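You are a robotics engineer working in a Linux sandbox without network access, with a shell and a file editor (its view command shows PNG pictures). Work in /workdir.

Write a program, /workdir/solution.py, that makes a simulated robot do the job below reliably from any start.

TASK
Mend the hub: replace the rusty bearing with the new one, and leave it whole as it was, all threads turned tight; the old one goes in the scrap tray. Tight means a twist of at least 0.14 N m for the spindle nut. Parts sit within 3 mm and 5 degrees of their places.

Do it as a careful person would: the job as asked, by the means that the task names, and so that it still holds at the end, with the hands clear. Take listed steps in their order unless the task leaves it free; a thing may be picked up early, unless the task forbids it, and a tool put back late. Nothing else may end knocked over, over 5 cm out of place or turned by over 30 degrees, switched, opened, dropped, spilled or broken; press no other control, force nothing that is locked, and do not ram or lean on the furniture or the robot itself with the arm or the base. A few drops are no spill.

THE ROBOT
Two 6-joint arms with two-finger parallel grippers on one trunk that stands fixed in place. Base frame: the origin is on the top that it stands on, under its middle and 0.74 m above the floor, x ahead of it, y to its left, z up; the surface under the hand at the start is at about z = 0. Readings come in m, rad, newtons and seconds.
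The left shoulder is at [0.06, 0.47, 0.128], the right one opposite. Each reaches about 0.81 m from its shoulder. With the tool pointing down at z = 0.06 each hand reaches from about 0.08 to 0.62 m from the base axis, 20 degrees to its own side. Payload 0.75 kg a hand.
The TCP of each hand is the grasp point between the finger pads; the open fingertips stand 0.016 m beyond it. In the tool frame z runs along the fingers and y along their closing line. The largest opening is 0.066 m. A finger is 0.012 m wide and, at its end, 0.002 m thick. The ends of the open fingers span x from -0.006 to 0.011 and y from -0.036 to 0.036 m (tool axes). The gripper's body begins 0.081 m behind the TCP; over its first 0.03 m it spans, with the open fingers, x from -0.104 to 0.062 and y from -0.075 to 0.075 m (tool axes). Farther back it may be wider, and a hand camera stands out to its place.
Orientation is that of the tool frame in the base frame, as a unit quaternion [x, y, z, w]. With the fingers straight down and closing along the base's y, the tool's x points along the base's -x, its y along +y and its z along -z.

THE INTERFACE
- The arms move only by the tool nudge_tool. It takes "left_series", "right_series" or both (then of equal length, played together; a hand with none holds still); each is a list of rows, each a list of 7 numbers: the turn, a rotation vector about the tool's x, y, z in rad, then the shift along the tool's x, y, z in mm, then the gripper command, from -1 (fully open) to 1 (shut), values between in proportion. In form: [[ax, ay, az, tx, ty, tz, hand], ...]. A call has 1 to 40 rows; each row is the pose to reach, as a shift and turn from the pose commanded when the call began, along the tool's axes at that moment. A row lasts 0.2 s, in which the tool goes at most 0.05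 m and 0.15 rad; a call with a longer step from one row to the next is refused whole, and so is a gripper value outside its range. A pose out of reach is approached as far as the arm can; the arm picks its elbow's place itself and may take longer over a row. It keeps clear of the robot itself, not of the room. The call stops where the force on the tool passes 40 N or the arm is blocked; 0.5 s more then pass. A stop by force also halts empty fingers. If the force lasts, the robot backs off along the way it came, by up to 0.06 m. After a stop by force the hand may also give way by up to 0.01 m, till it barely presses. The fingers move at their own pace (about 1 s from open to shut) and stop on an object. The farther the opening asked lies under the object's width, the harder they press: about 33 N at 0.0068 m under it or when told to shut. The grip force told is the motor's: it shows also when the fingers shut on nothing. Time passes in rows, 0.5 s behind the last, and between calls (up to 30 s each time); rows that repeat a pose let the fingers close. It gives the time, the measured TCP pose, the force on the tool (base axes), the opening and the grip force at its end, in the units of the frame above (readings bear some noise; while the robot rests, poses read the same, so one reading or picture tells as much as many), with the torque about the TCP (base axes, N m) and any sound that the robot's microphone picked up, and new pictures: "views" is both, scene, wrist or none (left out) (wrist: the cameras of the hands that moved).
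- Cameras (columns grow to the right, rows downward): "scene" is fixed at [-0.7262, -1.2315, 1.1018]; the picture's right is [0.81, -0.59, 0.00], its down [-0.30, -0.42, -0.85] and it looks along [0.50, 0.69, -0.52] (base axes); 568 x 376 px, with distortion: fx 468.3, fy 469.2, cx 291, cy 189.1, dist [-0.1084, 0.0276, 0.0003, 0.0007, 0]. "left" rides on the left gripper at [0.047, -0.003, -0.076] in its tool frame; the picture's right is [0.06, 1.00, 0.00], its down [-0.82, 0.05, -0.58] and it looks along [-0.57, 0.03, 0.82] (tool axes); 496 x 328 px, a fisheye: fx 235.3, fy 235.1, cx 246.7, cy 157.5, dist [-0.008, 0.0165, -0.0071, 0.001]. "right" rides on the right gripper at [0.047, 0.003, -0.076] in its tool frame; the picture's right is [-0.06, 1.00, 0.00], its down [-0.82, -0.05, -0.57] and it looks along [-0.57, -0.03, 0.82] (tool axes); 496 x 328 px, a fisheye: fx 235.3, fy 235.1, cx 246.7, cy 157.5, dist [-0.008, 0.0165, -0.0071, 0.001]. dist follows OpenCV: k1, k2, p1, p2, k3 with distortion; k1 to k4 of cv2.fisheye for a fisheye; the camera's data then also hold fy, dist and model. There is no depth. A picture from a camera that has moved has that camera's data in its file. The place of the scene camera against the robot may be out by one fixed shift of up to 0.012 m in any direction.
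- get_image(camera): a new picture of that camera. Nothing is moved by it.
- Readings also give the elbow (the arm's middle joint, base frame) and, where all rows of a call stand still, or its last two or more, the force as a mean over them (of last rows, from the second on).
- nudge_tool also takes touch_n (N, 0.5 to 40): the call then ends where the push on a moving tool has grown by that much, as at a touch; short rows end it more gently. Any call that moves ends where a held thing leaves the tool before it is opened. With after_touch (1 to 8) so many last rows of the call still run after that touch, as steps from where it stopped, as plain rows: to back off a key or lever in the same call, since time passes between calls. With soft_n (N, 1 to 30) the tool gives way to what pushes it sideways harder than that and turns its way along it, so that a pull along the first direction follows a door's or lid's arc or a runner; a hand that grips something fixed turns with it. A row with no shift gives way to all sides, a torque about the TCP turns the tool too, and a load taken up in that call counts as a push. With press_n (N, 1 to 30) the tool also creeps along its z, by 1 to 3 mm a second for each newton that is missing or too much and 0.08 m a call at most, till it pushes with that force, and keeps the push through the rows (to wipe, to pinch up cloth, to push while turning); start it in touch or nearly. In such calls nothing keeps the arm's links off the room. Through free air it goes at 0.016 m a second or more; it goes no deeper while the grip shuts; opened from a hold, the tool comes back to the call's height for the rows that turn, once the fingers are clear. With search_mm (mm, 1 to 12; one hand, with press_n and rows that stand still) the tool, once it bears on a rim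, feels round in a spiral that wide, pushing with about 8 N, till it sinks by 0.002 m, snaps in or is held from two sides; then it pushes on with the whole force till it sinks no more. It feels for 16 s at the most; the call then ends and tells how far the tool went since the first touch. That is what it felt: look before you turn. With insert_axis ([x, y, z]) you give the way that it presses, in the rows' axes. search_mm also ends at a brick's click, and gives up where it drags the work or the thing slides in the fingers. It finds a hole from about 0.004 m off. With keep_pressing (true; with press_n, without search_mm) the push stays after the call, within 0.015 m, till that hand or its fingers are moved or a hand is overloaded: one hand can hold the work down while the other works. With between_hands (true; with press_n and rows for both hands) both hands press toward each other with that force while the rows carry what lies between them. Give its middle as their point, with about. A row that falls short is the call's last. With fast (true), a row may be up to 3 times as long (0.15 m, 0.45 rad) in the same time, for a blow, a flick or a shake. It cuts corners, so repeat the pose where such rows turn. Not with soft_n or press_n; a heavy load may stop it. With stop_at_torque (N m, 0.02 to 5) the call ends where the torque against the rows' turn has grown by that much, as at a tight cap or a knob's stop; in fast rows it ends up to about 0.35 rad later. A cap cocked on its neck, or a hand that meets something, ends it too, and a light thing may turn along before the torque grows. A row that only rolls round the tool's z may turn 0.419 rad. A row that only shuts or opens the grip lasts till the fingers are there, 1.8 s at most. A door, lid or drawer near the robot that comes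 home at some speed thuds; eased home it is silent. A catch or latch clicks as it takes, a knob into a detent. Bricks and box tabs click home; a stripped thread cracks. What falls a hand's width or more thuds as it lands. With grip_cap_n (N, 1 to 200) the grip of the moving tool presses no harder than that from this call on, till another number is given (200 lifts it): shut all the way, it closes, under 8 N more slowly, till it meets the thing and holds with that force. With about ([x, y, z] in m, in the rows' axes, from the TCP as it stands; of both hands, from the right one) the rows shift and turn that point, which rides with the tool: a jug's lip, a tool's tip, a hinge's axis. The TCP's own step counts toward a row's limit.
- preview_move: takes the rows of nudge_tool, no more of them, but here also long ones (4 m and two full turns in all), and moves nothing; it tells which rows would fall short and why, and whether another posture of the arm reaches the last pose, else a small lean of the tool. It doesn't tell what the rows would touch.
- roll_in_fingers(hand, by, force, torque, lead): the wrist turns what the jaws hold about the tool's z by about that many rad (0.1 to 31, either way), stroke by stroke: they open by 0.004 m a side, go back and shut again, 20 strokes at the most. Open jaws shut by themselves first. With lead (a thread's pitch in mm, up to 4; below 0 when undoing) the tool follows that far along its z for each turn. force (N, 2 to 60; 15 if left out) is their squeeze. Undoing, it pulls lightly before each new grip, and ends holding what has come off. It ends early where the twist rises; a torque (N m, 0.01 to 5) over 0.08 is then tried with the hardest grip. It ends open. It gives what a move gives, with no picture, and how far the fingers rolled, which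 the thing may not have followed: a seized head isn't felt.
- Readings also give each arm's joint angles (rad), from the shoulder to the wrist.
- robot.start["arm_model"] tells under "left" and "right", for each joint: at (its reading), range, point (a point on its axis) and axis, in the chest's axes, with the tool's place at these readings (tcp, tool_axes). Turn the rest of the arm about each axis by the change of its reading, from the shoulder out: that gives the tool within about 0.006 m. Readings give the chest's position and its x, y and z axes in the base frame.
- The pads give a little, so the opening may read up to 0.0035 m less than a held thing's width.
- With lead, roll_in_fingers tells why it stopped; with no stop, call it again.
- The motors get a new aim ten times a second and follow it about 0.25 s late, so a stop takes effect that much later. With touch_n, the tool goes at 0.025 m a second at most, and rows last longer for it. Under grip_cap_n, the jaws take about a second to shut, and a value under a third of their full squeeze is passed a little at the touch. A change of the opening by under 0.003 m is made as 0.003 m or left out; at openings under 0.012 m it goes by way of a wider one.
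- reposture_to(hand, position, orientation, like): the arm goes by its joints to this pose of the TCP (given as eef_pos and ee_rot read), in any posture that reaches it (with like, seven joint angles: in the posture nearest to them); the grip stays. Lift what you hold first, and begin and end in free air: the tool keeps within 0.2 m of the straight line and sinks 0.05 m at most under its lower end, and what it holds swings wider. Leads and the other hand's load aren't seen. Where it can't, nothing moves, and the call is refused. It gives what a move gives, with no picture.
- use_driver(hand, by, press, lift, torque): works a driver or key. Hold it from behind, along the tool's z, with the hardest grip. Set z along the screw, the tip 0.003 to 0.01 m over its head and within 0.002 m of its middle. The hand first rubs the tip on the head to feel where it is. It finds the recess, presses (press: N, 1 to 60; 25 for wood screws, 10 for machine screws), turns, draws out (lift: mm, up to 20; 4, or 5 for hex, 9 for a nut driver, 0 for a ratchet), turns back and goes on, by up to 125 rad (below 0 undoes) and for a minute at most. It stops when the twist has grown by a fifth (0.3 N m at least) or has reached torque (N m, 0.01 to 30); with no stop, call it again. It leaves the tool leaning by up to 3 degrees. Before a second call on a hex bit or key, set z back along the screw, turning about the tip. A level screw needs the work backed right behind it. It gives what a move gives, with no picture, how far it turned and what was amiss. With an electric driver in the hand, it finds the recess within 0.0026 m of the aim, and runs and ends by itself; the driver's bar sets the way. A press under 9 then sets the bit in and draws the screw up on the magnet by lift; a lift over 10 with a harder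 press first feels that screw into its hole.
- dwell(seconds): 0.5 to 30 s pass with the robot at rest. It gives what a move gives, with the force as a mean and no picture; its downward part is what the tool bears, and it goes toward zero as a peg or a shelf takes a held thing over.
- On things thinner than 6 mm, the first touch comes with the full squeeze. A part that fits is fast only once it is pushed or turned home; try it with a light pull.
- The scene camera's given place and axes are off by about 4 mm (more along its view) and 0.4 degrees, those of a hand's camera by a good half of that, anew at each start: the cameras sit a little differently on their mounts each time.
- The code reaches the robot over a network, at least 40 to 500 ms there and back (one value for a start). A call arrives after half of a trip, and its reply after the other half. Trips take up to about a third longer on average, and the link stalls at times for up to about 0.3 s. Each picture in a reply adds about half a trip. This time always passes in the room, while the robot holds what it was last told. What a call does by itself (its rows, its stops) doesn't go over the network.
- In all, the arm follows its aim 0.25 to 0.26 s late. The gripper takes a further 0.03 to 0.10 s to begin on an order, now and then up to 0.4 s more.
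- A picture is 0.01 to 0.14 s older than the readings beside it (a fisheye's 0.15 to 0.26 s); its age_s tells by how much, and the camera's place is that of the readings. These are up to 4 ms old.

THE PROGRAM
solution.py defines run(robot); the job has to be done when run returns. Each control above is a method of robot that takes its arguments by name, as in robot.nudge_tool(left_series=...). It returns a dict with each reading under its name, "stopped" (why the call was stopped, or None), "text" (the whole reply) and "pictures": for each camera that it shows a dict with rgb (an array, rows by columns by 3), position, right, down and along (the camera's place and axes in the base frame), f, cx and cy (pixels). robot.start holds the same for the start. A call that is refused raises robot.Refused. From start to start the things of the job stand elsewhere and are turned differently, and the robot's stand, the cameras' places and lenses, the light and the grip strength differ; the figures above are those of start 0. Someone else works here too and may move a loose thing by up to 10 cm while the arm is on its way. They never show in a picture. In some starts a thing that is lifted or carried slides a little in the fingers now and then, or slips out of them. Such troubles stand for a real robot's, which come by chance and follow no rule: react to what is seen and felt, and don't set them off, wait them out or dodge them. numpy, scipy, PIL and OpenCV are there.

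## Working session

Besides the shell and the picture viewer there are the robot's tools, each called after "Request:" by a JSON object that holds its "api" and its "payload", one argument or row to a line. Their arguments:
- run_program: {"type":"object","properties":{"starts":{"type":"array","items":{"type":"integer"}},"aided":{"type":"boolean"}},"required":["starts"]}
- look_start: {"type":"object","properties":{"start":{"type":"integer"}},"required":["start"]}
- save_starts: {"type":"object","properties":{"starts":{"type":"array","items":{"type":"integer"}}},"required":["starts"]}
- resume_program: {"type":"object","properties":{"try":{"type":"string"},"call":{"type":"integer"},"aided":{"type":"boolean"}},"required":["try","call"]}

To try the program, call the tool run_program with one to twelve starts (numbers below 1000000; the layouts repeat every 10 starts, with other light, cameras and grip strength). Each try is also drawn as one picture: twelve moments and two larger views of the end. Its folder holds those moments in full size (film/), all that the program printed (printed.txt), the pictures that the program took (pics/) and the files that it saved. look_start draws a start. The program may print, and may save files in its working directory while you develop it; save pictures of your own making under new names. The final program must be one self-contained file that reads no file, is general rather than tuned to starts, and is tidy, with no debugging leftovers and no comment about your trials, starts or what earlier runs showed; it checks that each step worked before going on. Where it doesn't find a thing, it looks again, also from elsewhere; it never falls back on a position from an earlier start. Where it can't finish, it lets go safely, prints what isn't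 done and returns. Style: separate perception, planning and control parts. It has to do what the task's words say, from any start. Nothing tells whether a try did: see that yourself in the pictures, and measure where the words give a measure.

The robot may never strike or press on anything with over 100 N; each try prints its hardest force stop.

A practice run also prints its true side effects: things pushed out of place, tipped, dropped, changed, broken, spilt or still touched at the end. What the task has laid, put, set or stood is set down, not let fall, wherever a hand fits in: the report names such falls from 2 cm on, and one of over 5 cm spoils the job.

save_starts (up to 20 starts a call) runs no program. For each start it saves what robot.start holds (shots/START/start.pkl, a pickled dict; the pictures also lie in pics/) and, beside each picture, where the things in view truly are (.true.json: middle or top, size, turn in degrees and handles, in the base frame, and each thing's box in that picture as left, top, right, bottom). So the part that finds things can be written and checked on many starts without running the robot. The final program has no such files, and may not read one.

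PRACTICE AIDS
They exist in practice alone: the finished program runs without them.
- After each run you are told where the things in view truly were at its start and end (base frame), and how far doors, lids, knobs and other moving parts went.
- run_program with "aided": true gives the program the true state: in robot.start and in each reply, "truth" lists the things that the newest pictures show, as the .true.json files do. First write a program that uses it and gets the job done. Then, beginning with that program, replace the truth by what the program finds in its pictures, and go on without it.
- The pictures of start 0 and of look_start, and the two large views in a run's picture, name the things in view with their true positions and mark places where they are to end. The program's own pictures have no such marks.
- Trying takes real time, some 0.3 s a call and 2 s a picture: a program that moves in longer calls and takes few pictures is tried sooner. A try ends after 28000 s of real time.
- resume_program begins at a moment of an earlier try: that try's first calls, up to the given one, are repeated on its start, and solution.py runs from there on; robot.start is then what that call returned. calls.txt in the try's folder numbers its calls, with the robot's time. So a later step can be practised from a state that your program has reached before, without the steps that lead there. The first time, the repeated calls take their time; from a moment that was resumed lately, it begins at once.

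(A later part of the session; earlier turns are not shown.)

View /workdir/tmp/m.png

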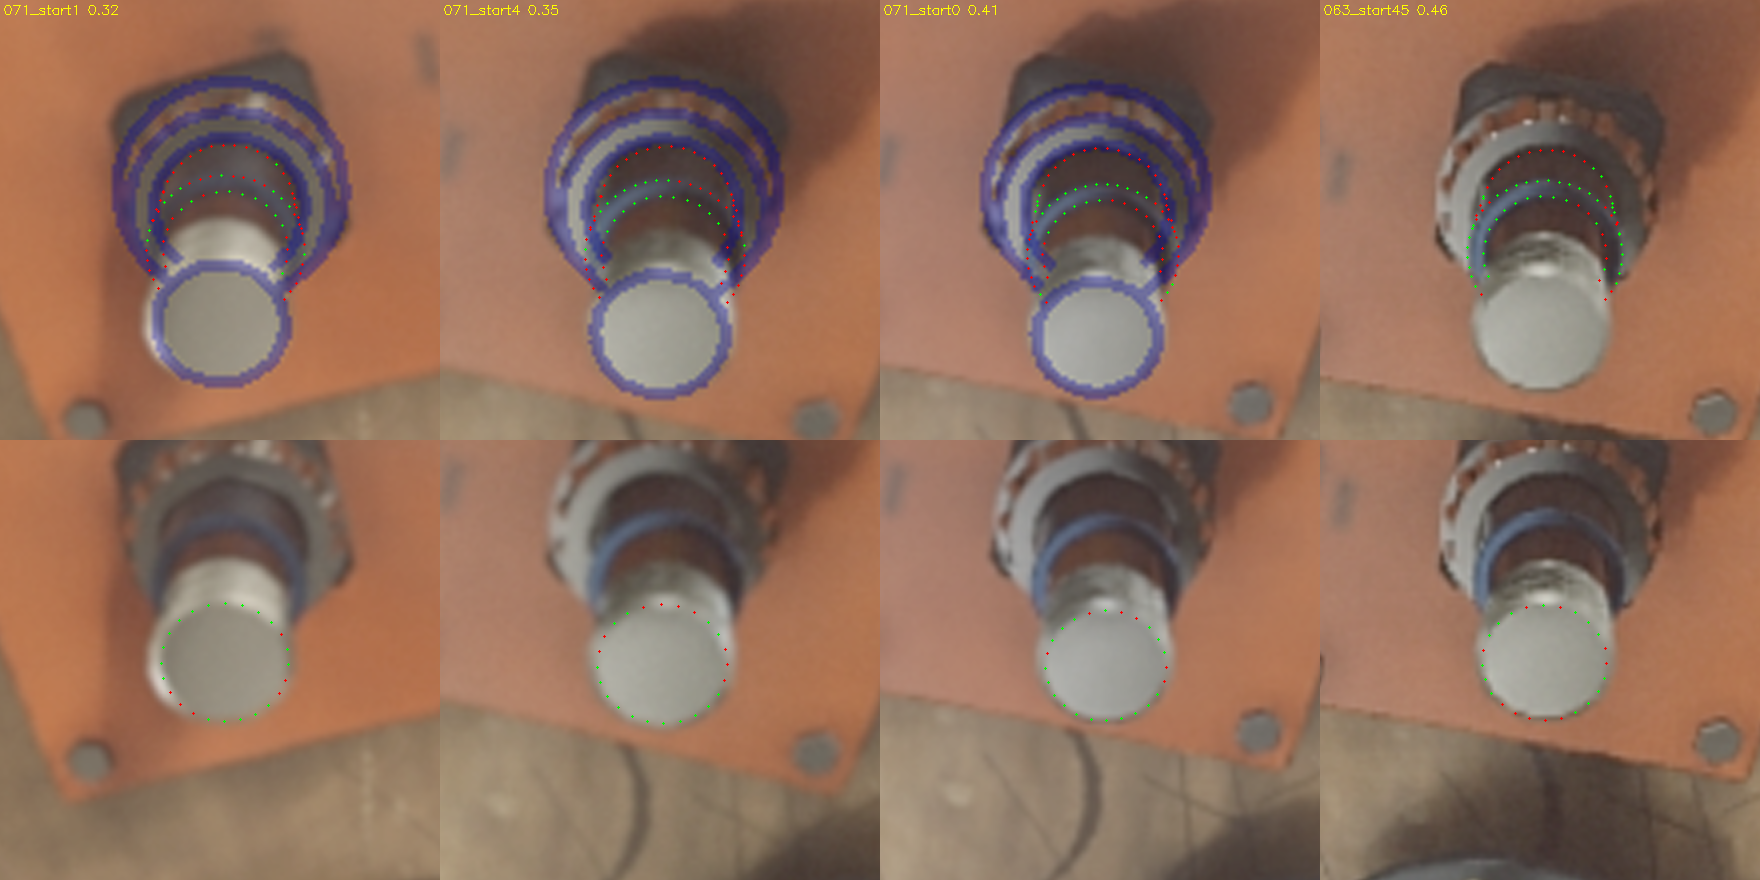

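```bash
cd /workdir && wc -l src/*.py && cat src/12_parts.py && cat src/13_find.py
```

```text
   108 src/00_head.py
   249 src/10_view.py
    33 src/11_hand.py
   117 src/12_parts.py
   197 src/13_find.py
   314 src/20_plan.py
   289 src/30_arm.py
   217 src/40_hand.py
   123 src/41_fit.py
   187 src/42_hub.py
   189 src/43_scout.py
   180 src/50_job.py
  2203 total


@dataclass(frozen=True, eq=False)
class Part:
    """A part of the hub: its edges, its tint against the wood, its size, the height of its seat, how wide it is
    in the jaws, how far above its foot the fingertips end, and the tilts at which it can lie on the bench."""
    name: str
    shape: Shape
    colour: tuple
    radius: float
    height: float
    seat: float
    width: float
    grip: float
    rests: tuple = (0.0,)

    def middle(self, pose):
        return pose.along(self.height / 2)

    def extent(self, tilt):
        """How far it reaches above and below its middle at a tilt."""
        return (self.height * abs(np.cos(tilt)) + self.width * np.sin(tilt)) / 2

    def span(self, pose):
        """The heights of its lowest and its highest point."""
        return self.middle(pose)[2] + self.extent(pose.tilt) * np.array([-1, 1])

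    def merit(self, pose):
        """How well it was seen, less something for a tilt at which it cannot rest: a ring's tilt is ambiguous."""
        return pose.score - 0.2 * min(0.4, *(abs(pose.tilt - rest) for rest in self.rests))

    def lying(self, pose):
        """How it comes to rest when it is let go in a pose."""
        tilt = min(self.rests, key=lambda rest: abs(rest - pose.tilt))
        under = self.middle(pose) - self.extent(pose.tilt) * UP
        if not tilt:
            return Pose(under, turn(pose.yaw * UP))
        return min(self.poses(under, tilt), key=lambda rest: norm(rest.axes[:, 2] - pose.axes[:, 2]))

    def poses(self, place, tilt):
        """The ways it may lie on a place at a tilt."""
        headings = np.arange(0, 2 * np.pi, 0.22 / max(np.sin(tilt), 0.01))
        turns = [turn(yaw * UP) @ turn([0.0, tilt, 0.0]) for yaw in headings]
        return [Pose(place + self.extent(tilt) * UP - self.height / 2 * axes[:, 2], axes) for axes in turns]


SPINDLE_TOP = 0.124
SPINDLE_WIDTH = 0.0175
SPINDLE_TUBES = ((0.0, 0.008, 0.0, 0.120),)
PLATE_HALF = 0.0692
ROUND_FIXTURE = 0.125
STUD_CIRCLE = 0.051
STUD_TOP = 0.0583
FLANGE_TOP = 0.032


def plate_outlines():
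    bolts = [circle(0.0057, 0.0129, (0.0572 * x, 0.0572 * y)) for x in (-1, 1) for y in (-1, 1)]
    return polygon(4, PLATE_HALF * np.sqrt(2), 0.0067, 30, np.pi / 4) + bolts


def stud_outlines():
    return [circle(0.0051, STUD_TOP, STUD_CIRCLE * heading(k * np.pi / 2)[:2]) for k in range(4)]


def ring(outer, bore, height):
    return circle(outer, height, count=46), circle(bore, height, count=30)


def with_tubes(shape, tubes, seat=0.0):
    """A shape at its seat among other things, whose tubes hide some of it."""
    lowered = tuple((inner, outer, foot - seat, top - seat) for inner, outer, foot, top in tubes)
    return replace(shape, tubes=shape.tubes + lowered)


BEARING_SHAPE = Shape.of(*ring(0.0188, 0.014, 0.016), circle(0.0229, 0.001),
                         tubes=[(0.014, 0.0185, 0.0, 0.016)])
HUB_TUBES = [(0.0226, 0.026, FLANGE_TOP, 0.072)]
HUB_RINGS = circle(0.063, FLANGE_TOP), circle(0.030, FLANGE_TOP), *ring(0.0265, 0.0226, 0.072)

CAP_RINGS = circle(0.0255, 0.008), circle(0.0223, 0.0103), circle(0.0178, 0.035)
CAP_SHAPE = Shape.of(*CAP_RINGS, circle(0.0222, 0.0), walls=[((0.0223, 0.0103), (0.0212, 0.03))],
                     tubes=[(0.0, 0.0215, 0.005, 0.028), (0.0, 0.016, 0.005, 0.0349), (0.0, 0.0252, 0.005, 0.008)])
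NUT_CORNERS = [line(corner + 0.003 * UP, corner + 0.013 * UP, 3)
               for corner in (0.0162 * heading(k * np.pi / 3) for k in range(6))]
NUT_SHAPE = Shape.of(*polygon(6, 0.0162, 0.0163, 7), *polygon(6, 0.0159, 0.0012, 5), *NUT_CORNERS,
                     circle(0.0096, 0.016, count=28), tubes=[(0.0096, 0.0133, 0.0, 0.016)], period=np.pi / 3)
WASHER_SHAPE = Shape.of(*ring(0.0165, 0.0092, 0.003))
SPACER_SHAPE = Shape.of(*ring(0.0125, 0.0099, 0.029), circle(0.0124, 0.0, count=36),
                        tubes=[(0.0099, 0.0122, 0.0, 0.029)], walls=[((0.0125, 0.0), (0.0125, 0.029))])
HUB_SHAPE = Shape.of(*HUB_RINGS, *stud_outlines(), tubes=HUB_TUBES, period=np.pi / 2)

RED, BRASS, STEEL, BLUED, RUST = (0.55, -0.16), (-0.04, 0.18), (-0.08, -0.18), (-0.05, -0.26), (0.17, -0.1)
CAP = Part("cap", CAP_SHAPE, RED, 0.0255, 0.035, 0.107, 0.0435, 0.011, (0.0, 1.73, np.pi))
NUT = Part("nut", NUT_SHAPE, BRASS, 0.0162, 0.016, 0.110, 0.0276, 0.0055, (0.0, np.pi / 2))
WASHER = Part("washer", WASHER_SHAPE, BLUED, 0.0165, 0.003, 0.106, 0.0305, 0.0, (0.0, np.pi / 2))
OUTER = Part("outer bearing", Shape.of(*ring(0.0191, 0.0105, 0.016)), STEEL, 0.0191, 0.016, 0.090, 0.0365, 0.0105)
HUB = Part("hub", HUB_SHAPE, None, 0.063, 0.072, 0.040, 0.011, 0.046)
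SPACER = Part("spacer", SPACER_SHAPE, BLUED, 0.0125, 0.029, 0.061, 0.0234, 0.012, (0.0, np.pi / 2))
RUSTY = Part("rusty bearing", BEARING_SHAPE, RUST, 0.0229, 0.016, 0.045, 0.0434, 0.002)
FRESH = Part("new bearing", BEARING_SHAPE, STEEL, 0.0229, 0.016, 0.045, 0.0434, 0.0025)

FIXTURE_TUBES = [(0.0, 0.022, 0.0, 0.045), *SPINDLE_TUBES]
SPINDLE_TIP = Shape.of(circle(0.008, SPINDLE_TOP, count=24))
BARE_PLATE = Shape.of(*plate_outlines(), tubes=FIXTURE_TUBES, period=np.pi / 2)
FIXTURE = Shape.of(*plate_outlines(), (SPINDLE_TIP.points, SPINDLE_TIP.tangents),
                   tubes=FIXTURE_TUBES, period=np.pi / 2)

TRAY_SIZE = np.array([0.14, 0.11])
TRAY_HEIGHT = 0.028
TRAY_FLOOR = 0.004

SEEN = 0.36
SURE = 0.48
CELL = 0.005
GRID = np.stack(np.meshgrid(np.arange(-0.25, 0.55, CELL), np.arange(-0.5, 0.5, CELL), [0.0],
                            indexing="ij"), axis=-1)[:, :, 0]


def fit(view, shape, guess, radius, depth, lean=0.01):
    """The best pose of a shape within radius of a guess and within depth of its height."""
    spread = np.r_[[2 * radius] * 2, max(depth, 0.0005) / 2, lean, lean, 0.2]
    rough = [pose for spin in np.arange(0, shape.period or 0.1, 0.13)
             for pose in search(view, shape, replace(guess, axes=guess.axes @ turn(spin * UP)), radius, depth)]
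    return best_of(refine(view, shape, pose, spread, Pose(guess.place, pose.axes))
                   for pose in sorted(rough, key=lambda pose: -pose.score)[:4])


def fit_leaning(view, base, tip, guess, radius, depth, lean):
    """A tall thing by its base and then by its tip, which shows how it leans."""
    low, high = base.points[:, 2].mean(), tip.points[:, 2].mean()
    foot = fit(view, base, guess, radius, depth, min(lean, 0.04))
    head = fit(view, tip, foot, 0.003 + (high - low) * lean, 0.0)
    axes = turn_between(foot.axes[:, 2], unit(head.along(high) - foot.along(low))) @ foot.axes
    return Pose(foot.along(low) - low * axes[:, 2], axes)


def fit_hub(view, guess, radius, depth, lean=0.03, spin=np.pi / 4, capped=False):
    """The hub by its flange and its top, which may be the cap; then by its studs as well."""
    base, top, tubes = HUB_RINGS[:2], HUB_RINGS[2:], HUB_TUBES
    if capped:
        lift = CAP.seat - HUB.seat
        top = [(points + lift * UP, tangents) for points, tangents in CAP_RINGS]
        tubes = [(0.0, 0.026, FLANGE_TOP, 0.072), (0.0, 0.0215, 0.0, 0.028 + lift)]
    flange, tip, rims, whole = (Shape.of(*outlines, tubes=tubes) for outlines in
                                (base, top, [*base, *top], [*base, *top, *stud_outlines()]))
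    spread = np.r_[[0.004] * 3, min(lean, 0.06), min(lean, 0.06), 0.1]
    poses = [fit(view, rims, guess, radius, depth, min(lean, 0.04))]
    if lean > 0.04:
        poses.append(fit_leaning(view, flange, tip, guess, radius, depth, lean))
        poses.append(fit_leaning(view, flange, tip, poses[-1], 0.004, 0.004, 0.06))
    return best_of(refine(view, whole, refine(view, whole, best_spin(view, whole, pose, spin), spread), spread)
                   for pose in poses)


def fit_part(view, part, guess, radius, depth, lean=0.02):
    """A part near a guess. Only where it stands upright is it tried at every spin."""
    if part is HUB:
        return fit_hub(view, guess, radius, depth)
    return fit(view, part.shape if guess.tilt < 1 else replace(part.shape, period=0.0), guess, radius, depth, lean)


def fit_twice(views, part, guesses, radius, depth):
    """The pose of a part that two views agree on best. Parallax between them and a wrong colour count against it."""
    fits = sorted((fit_part(views[0], part, guess, radius, depth, 0.04) for guess in guesses), key=part.merit)
    shape, base = replace(part.shape, period=0.0), unit(views[1].camera.place - views[0].camera.place)
    agreed = []
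    for first in fits[-24:]:
        second = fit(views[1], shape, first, 0.003, 0.002, 0.04)
        parallax = abs((part.middle(second) - part.middle(first)) @ base)
        doubt = 50 * max(parallax - 0.002, 0.0) + colour_doubt(views[0], part, first)
        agreed.append(replace(first, score=np.sqrt(first.score * second.score) - doubt))
    return max(agreed, key=part.merit)


def fit_seated(view, part, seat):
    """A part in its place round the spindle."""
    pose = fit(view, with_tubes(part.shape, SPINDLE_TUBES, part.seat), seat, 0.003, 0.006, 0.03)
    return replace(pose, score=pose.score - colour_doubt(view, part, pose))


def fit_held(view, part, guess, hand):
    """A part in the fingers of a hand: near a guess, unless it is seen much better slid or tipped."""
    shape, middle = replace(part.shape, period=0.0), part.middle(guess)
    fits = [(0.0, fit(view, shape, guess, 0.004, 0.003, 0.02))]
    for angle in np.arange(-4, 5) * 0.2 if fits[0][1].score < SURE else []:
        spin = turn(angle * hand.axes[:, 1])
        pose = fit(view, shape, Pose(middle + spin @ (guess.place - middle), spin @ guess.axes), 0.007, 0.009, 0.03)
        _, y, z = part.middle(hand.local(pose))
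        if abs(y) < 0.002 and z < FINGER_REACH + part.extent(pose.tilt):
            fits.append((0.08 + 0.2 * abs(angle), pose))
    return max(fits, key=lambda entry: entry[1].score - entry[0])[1]


def fit_fixture(view, guess, radius, depth, lean):
    """The bare fixture, by its plate and the spindle's tip."""
    rough = fit_leaning(view, BARE_PLATE, SPINDLE_TIP, guess, radius, depth, lean)
    return refine(view, FIXTURE, rough, np.r_[[0.004] * 3, 0.03, 0.03, 0.1])


def hide_stack(view, axis, places):
    """Leave the edges of the spindle's tip and of the parts known to be round it out of a view."""
    outlines, tubes = [(SPINDLE_TIP.points, SPINDLE_TIP.tangents)], list(SPINDLE_TUBES)
    for part, pose in places.items():
        outlines.append((pose.apply(part.shape.points) - axis, part.shape.tangents @ pose.axes.T))
        tubes += [(inner, outer, foot + part.seat, top + part.seat) for inner, outer, foot, top in part.shape.tubes]
    stack = Shape.of(*outlines, tubes=tubes)
    view.hide_edges(stack, fit(view, stack, Pose(axis), 0.004, 0.003, 0.02))


def blobs(mask, least):
    """The cells of each patch of a mask that has some size, the largest first."""
    count, labels, stats, _ = cv2.connectedComponentsWithStats(mask.astype(np.uint8))
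    order = sorted(range(1, count), key=lambda k: -stats[k, cv2.CC_STAT_AREA])
    return [np.argwhere(labels == k) for k in order if stats[k, cv2.CC_STAT_AREA] >= least]


def find_capped_hub(view):
    """The hub under the red patch that looks most like it."""
    red = (view.chroma[..., 0] > 0.55) & (view.chroma[..., 1] < 0.4 * view.chroma[..., 0]) & (view.usable > 0)
    places = [view.on_level(cells.mean(axis=0)[::-1], CAP.seat + 0.025) for cells in blobs(red, 150)[:3]]
    return best_of(fit_hub(view, Pose(at_height(place, HUB.seat)), 0.02, 0.015, 0.2, capped=True) for place in places)


def colour_doubt(view, part, pose):
    """How much the colour at a pose speaks against a part."""
    pixels = view.project(pose.apply(circle(0.8 * part.radius, part.height / 2)[0]))
    colours = sample(view.tint, pixels)[sample(view.usable, pixels) > 0.99]
    if not part.colour or not len(colours):
        return 0.0
    return 1.2 * max(norm(np.minimum(np.median(colours, axis=0), RED[0]) - part.colour) - 0.12, 0.0)


def oddness(view, z):
    """For each cell, from 0 to 1, how unlike bare wood it looks at a height."""
    shade = cv2.medianBlur(np.clip(view.bright, 0, 255).astype(np.uint8), 51)
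    odd = np.maximum(np.linalg.norm(view.tint, axis=2) / 0.2, np.abs(np.log((view.bright + 5) / (shade + 5.0))) / 0.5)
    return sample((np.minimum(odd, 1) * view.usable).astype(np.float32), view.project(GRID + z * UP))


def peaks(values, least, allowed):
    """The places where a map is higher than all round, the highest first."""
    cells = np.argwhere((values >= cv2.dilate(values, np.ones((7, 7)))) & (values > least) & allowed)
    return [GRID[tuple(cell)] for cell in sorted(cells, key=lambda cell: -values[tuple(cell)])]


def find_upright(views, part, allowed):
    """The poses in which some view shows a part standing on the bench, the likeliest first."""
    poses, found, size = [], [], part.radius / CELL
    for view in views:
        odd = oddness(view, part.height / 2)
        patches = cv2.GaussianBlur(odd, (0, 0), 0.6 * size) - cv2.GaussianBlur(odd, (0, 0), 1.8 * size)
        poses += [fit_part(view, part, Pose(place), 0.012, 0.012, 0.01) for place in peaks(patches, 0.08, allowed)[:8]]
    for pose in sorted(poses, key=lambda pose: -pose.score):
        if pose.score > 0.3 and all(apart(pose.place, other.place) > 0.03 for other in found):
            found.append(Pose(at_height(pose.place, 0.0), turn(pose.yaw * UP), pose.score))
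    return found


def looks_of(view):
    """The colour of each cell just above the bench, and whether it is seen."""
    pixels = view.project(GRID + 0.01 * UP)
    return sample(np.dstack([view.chroma, 0.5 * np.log(view.bright + 6)]), pixels), sample(view.usable, pixels) > 0.99


def find_changes(earlier, views, part, allowed):
    """Where something of a part's size has appeared since the earlier looks from the same places."""
    change = seen = np.zeros(GRID.shape[:2])
    for (old, was_seen), view in zip(earlier, views):
        new, usable = looks_of(view)
        usable &= was_seen
        new -= np.median((new - old)[usable], axis=0)
        beyond = np.maximum(new - cv2.dilate(old, np.ones((3, 3))), cv2.erode(old, np.ones((3, 3))) - new)
        change = change + usable * np.clip(beyond.max(axis=2) / 0.15, 0, 1) * oddness(view, 0.01)
        seen = seen + usable
    return peaks(cv2.GaussianBlur(change / np.maximum(seen, 1.5), (0, 0), 0.6 * part.radius / CELL), 0.08, allowed)


def find_tray(views):
    """The yellow tray's pose, with the share of its area that was seen as its score."""
    seen = yellow = np.zeros(GRID.shape[:2])
    for view in views:
        pixels = view.project(GRID + TRAY_HEIGHT * 0.8 * UP)
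        usable, colour = sample(view.usable, pixels) > 0.99, sample(view.tint, pixels)
        seen, yellow = seen + usable, yellow + usable * (colour[..., 1] > 0.35) * (np.abs(colour[..., 0]) < 0.2)
    patches = blobs(closed(yellow > 0.45 * seen + 0.01, 0.01), 0.15 * TRAY_SIZE.prod() / CELL ** 2)
    if not patches:
        return Pose(np.zeros(3))
    middle, size, angle = cv2.minAreaRect(GRID[tuple(patches[0].T)][:, :2].astype(np.float32))
    yaw = np.radians(angle) + (size[0] < size[1]) * np.pi / 2
    return Pose(np.r_[middle, 0.0], turn(yaw * UP), float(np.prod(size) / TRAY_SIZE.prod()))


def free_wood(views, axis):
    """The cells that most views show as bare wood; round the hub, which hides them, one is enough."""
    seen = wood = np.zeros(GRID.shape[:2])
    for view in views:
        pixels = view.project(GRID)
        usable, colour = sample(view.usable, pixels) > 0.99, sample(view.tint, pixels)
        seen, wood = seen + usable, wood + usable * (np.abs(colour) < [0.12, 0.16]).all(axis=2)
    free = ~closed(wood <= 0.6 * seen * ~cells_round(axis, ROUND_FIXTURE), 0.01)
    for cells in blobs(~free, 1):
        free[tuple(cells.T)] = len(cells) * CELL ** 2 < 0.003
    return free


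def closed(mask, radius):
    size = 2 * round(radius / CELL) + 1
    disc = cv2.getStructuringElement(cv2.MORPH_ELLIPSE, (size, size))
    return cv2.morphologyEx(mask.astype(np.uint8), cv2.MORPH_CLOSE, disc) > 0


def cells_round(place, radius):
    return np.linalg.norm((GRID - place)[..., :2], axis=2) < radius
```

```bash
cd /workdir && cat src/40_hand.py && cat tmp/x2.py
```

```text
class Hand(Arm):
    """An arm at work on the bench, and the small part in its fingers."""

    def __init__(self, robot, side, bench):
        super().__init__(robot, side)
        self.bench = bench
        self.partner = self.load = None
        self.failed = []

    def over_spindle(self, tips):
        return grasp_over(self.bench.axis, tips, self.chain.facing(self.bench.axis))

    def travel(self, goal, within=0.0008):
        """Up, across above all that stands on the spindle, and down to a goal."""
        start = self.pose
        if apart(goal.place, start.place) > 0.04 or norm(turn_vector(goal.axes @ start.axes.T)) > 0.3:
            if self.partner.pose.place[2] < 0.28:
                stand_by(self.partner)
            hang = max(FINGER_REACH, start.place[2] - self.load_height() if self.load else 0.0)
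            start, end = (Pose(at_height(pose.place, max(pose.place[2], self.bench.top() + hang + 0.018)), pose.axes)
                          for pose in (start, goal))
            for pose in (start, self.bench.planner().detour(self, start, end), end):
                self.move(pose)
                self.check_hold()
        self.settle(goal, within)
        self.check_hold()

    def look_for(self, part):
        view = self.look()
        if part in (WASHER, OUTER, SPACER) and apart(self.pose.place, self.bench.axis) < 0.06:
            hide_stack(view, self.bench.axis, self.bench.lookalikes(part))
        return view

    def holds(self):
        return self.load is not None and self.opening > max(self.load.part.width - 0.006, SPINDLE_WIDTH + 0.002)

    def check_hold(self):
        if self.load and not self.holds():
            raise Trouble(f"the {self.load.part.name} slipped from the fingers")

    def load_height(self):
        return self.load.part.span(self.pose.carry(self.load.pose))[0]

    def grip(self, part, pose):
        self.jaws(0.0)
        if not -0.003 < self.opening - part.width < max(0.005, 2 * part.radius - part.width + 0.002):
            self.bench.miss(part)
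            raise Trouble(f"the fingers do not find the {part.name}")
        held = self.pose.local(steadied(pose))
        self.load, self.heard = Load(part, held.shifted(part.middle(held) * [0, -1, 0])), ""

    def gauge(self):
        """Look how the part lies in the fingers, in which it may have slid or tipped."""
        self.check_hold()
        seen = fit_held(self.look(), self.load.part, self.pose.carry(self.load.pose), self.pose)
        if seen.score > SEEN:
            self.load.pose = self.pose.local(seen)

    def reach_seat(self, part):
        """Bring the open fingers round a part that sits in its place on the spindle; deeper if that has failed."""
        if part is WASHER:
            self.set_jaws(2 * part.radius + 0.003)
            self.travel(self.over_spindle(HUB.seat + HUB.height + 0.006))
            self.lower(part.seat + FINGER_REACH - 0.008, 0.003)
            if self.pose.place[2] - FINGER_REACH > part.seat + part.height + 0.001:
                self.feel_down()
            self.ease()
        else:
            self.set_jaws(FULL_OPENING)
            self.travel(self.over_spindle(part.seat + part.height + 0.006))
            self.settle(self.over_spindle(part.seat + part.grip - 0.0015 * min(len(self.failed), 2)), step=0.01)
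        self.failed.append(self.aim.axes)
        return self.bench.seat(part)

    def reach_for(self, part):
        """Bring the open fingers round a loose part, looking at it twice on the way."""
        pose, opening = self.bench.places[part], min(2 * part.radius + 0.018, FULL_OPENING)
        yaw, lean = self.bench.planner(without=[part]).grasp(self, part, pose, opening, self.failed)
        self.failed.append(hand_axes(yaw, lean))
        self.set_jaws(FULL_OPENING)
        for above, radius in ((0.045, 0.025 if self.bench.on_bench(part) else 0.008), (0.01, 0.005)):
            rise = 2 * part.extent(pose.tilt) - part.grip + above
            self.travel(grasp_round(part, pose, yaw, lean).shifted(rise * UP), 0.002)
            pose = fit_part(self.look_for(part), part, steadied(pose), radius, 0.003 + 0.4 * radius)
            if pose.score < SEEN:
                self.bench.miss(part)
                raise Trouble(f"the {part.name} is not where it was")
            yaw = squared(part, pose, yaw)
            self.set_jaws(opening)
        goal = grasp_round(part, steadied(pose), yaw, lean)
        if part is not WASHER or pose.tilt > ASKEW:
            self.settle(self.bench.clear_of_rim(goal), step=0.01)
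            return pose
        self.settle(goal.shifted(0.008 * UP), step=0.01)
        if self.lower(goal.place[2] - 0.012, 0.003):
            self.ease()
            return Pose(at_height(pose.place, self.pose.place[2] - FINGER_REACH))
        self.settle(goal, step=0.01)
        return pose

    def take(self, part):
        """Grip a part where it is, and draw it up and off."""
        if part is NUT and self.bench.threaded(NUT):
            unscrew(self)
        else:
            self.grip(part, self.reach_seat(part) if self.bench.seated(part) else self.reach_for(part))
        self.draw_up()
        self.failed, self.bench.misses = [], []

    def comes_free(self):
        """Pull lightly on what the hand holds; True if it follows."""
        start = self.pose.place[2]
        for _ in range(5):
            self.lead(self.aim.shifted(0.004 * UP), 0.004)
            if self.pose.place[2] > start + 0.003:
                return True
            if self.force[2] < -19:
                break
        self.ease()
        return False

    def draw_up(self):
        """Lift the load straight up; on the spindle, by small steps till it gives and then past the tip."""
        part, start, rise = self.load.part, self.pose, 0.02
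        if apart(start.place, self.bench.axis) < 0.03:
            self.anchor()
            while self.pose.place[2] < start.place[2] + 0.012:
                moved = self.lead(self.aim.shifted(0.004 * UP), 0.004)
                self.check_hold()
                if not moved or self.aim.place[2] > start.place[2] + 0.06:
                    raise Trouble(f"the {part.name} does not come up")
            rise = max(SPINDLE_TOP + 0.01 - self.load_height(), 0.0)
        self.move(Pose(at_height(start.place, self.pose.place[2] + rise), start.axes), 0.008)
        self.gauge()
        self.bench.places.pop(part, None)

    def let_go(self, spare=0.016):
        part = self.load.part
        self.ease()
        self.bench.places[part] = steadied(self.pose.carry(self.load.pose))
        self.load = None
        self.jaws(self.opening + spare)
        self.move(self.pose.shifted((max(part.height, part.width) - part.grip + 0.012) * UP), 0.01)

    def set_down(self, spot):
        part = self.load.part
        goal = self.bench.planner().roomiest(self, spot, partial(self.load.hand_over, spot), self.opening + 0.016)
        self.travel(goal.shifted(0.018 * UP), 0.002)
        borne = self.lower(goal.place[2] - 0.022)
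        self.check_hold()
        if not borne or self.load_height() > spot[2] + 0.011:
            self.bench.bad_spots.append(spot)
            raise Trouble(f"the {part.name} does not come to stand")
        self.let_go()
        self.bench.places[part] = part.lying(self.bench.places[part])

    def park(self, *others):
        """Set the load down where this hand and others can take it."""
        self.set_down(self.bench.parking([self, *others], self.load.part))

    def bring_over(self, height, yaw=None):
        """Hold the load over the spindle with its foot at a height."""
        foot = self.bench.axis + height * UP
        yaw = self.chain.facing(foot) if yaw is None else yaw
        self.travel(self.load.hand_over(foot, yaw), 0.002)
        self.gauge()
        self.settle(self.load.hand_over(foot, yaw), 0.0006)

    def slide_down(self, height, beyond=0.012):
        """Lower the load along the spindle till its foot is at a height, feeling past what catches it."""
        part = self.load.part
        for _ in range(3):
            self.lower(self.aim.place[2] - (self.load_height() - height) - beyond, 0.003)
            self.check_hold()
            if self.load_height() > height + 0.003 and part is not WASHER:
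                self.feel_down()
            if self.load_height() < height + 0.003:
                return
        raise Trouble(f"the {part.name} does not go down the spindle")

    def clear(self):
        """Leave the work. What the fingers still hold is parked if it comes free; True if it was."""
        self.ease()
        if self.holds() and self.comes_free():
            self.draw_up()
            self.park()
            return True
        if self.load and apart(self.pose.place, self.bench.axis) < 0.015:
            self.bench.places[self.load.part] = self.bench.seat(self.load.part)
        self.load = None
        if self.jaw > 0 and self.opening > 0.004:
            self.jaws(self.opening + 0.006)
        if self.pose.place[2] < 0.17:
            self.move(Pose(at_height(self.pose.place, 0.17), self.pose.axes), 0.01)
        return False

    def give_up(self):
        """Lower a load till something bears it, and open."""
        if self.holds():
            self.ease()
            self.lower(0.0)
            self.let_go(0.008)


def stand_by(*hands):
    """Up and out to the side, where a hand is in nobody's way."""
    for hand in hands:
        hand.anchor()
    low = {hand: Pose(at_height(hand.pose.place, 0.2), hand.pose.axes) for hand in hands if hand.pose.place[2] < 0.19}
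    if low:
        lead_together(low, 0.03)
    for hand in hands:
        if not hand.load:
            hand.set_jaws(FULL_OPENING)
    lead_together({hand: leaning(hand, [0.2, hand.outward * 0.33, 0.32]) for hand in hands}, 0.03)
exec(open('/workdir/dev/vlib.py').read())
import copy
from multiprocessing import Pool
ORDER=[FRESH,SPACER,HUB,OUTER,WASHER,NUT,CAP]
def one(run):
    out=[]
    for e,v in logged(run):
        if e['name']!='fit' or len(e['args'])<5 or e['args'][2:]!=[0.003,0.006,0.03]: continue
        g=Pose(**e['args'][1]); part=[p for p in ORDER if abs(p.seat-g.place[2])<1e-4 and p is not HUB][0]; axis=at_height(g.place,0)
        i=ORDER.index(part); row=[]
        for sought,known in ((part,ORDER[:i]),(ORDER[i+1] if part not in(SPACER,CAP) else None,ORDER[:i+1])):
            if sought is None: row+=[np.nan,np.nan]; continue
            sh=with_tubes(sought.shape,SPINDLE_TUBES,sought.seat); seat=Pose(axis+sought.seat*UP)
            a=fit(v,sh,seat,.003,.006,.03); w=copy.copy(v); w.usable=v.usable.copy()
            known=[p for p in known if not(HUB in known and p in(FRESH,SPACER))]
            hide_stack(w,axis,{p:Pose(axis+p.seat*UP,turn(np.pi/4*UP)) for p in known})
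            b=fit(w,sh,seat,.003,.006,.03); row+=[a.score,b.score]
        out.append((part.name,run[-10:],e['pic'],*row))
    return out
runs=[r for r in sorted(glob.glob('/workdir/runs/058_*')+glob.glob('/workdir/runs/063_*')) if os.path.exists(r+'/fits.pkl')]
with Pool(os.cpu_count()) as p: res=sum(p.map(one,runs),[])
pickle.dump(res,open('/workdir/tmp/x2.pkl','wb'))
for part in ORDER:
    r=[x for x in res if x[0]==part.name]
    if not r: continue
    print(part.name)
    for k,l in enumerate(('true  old','true  new','next old','next new')): print('  ',l,' '.join('%2.0f'%(100*x[3+k]) for x in r))
```

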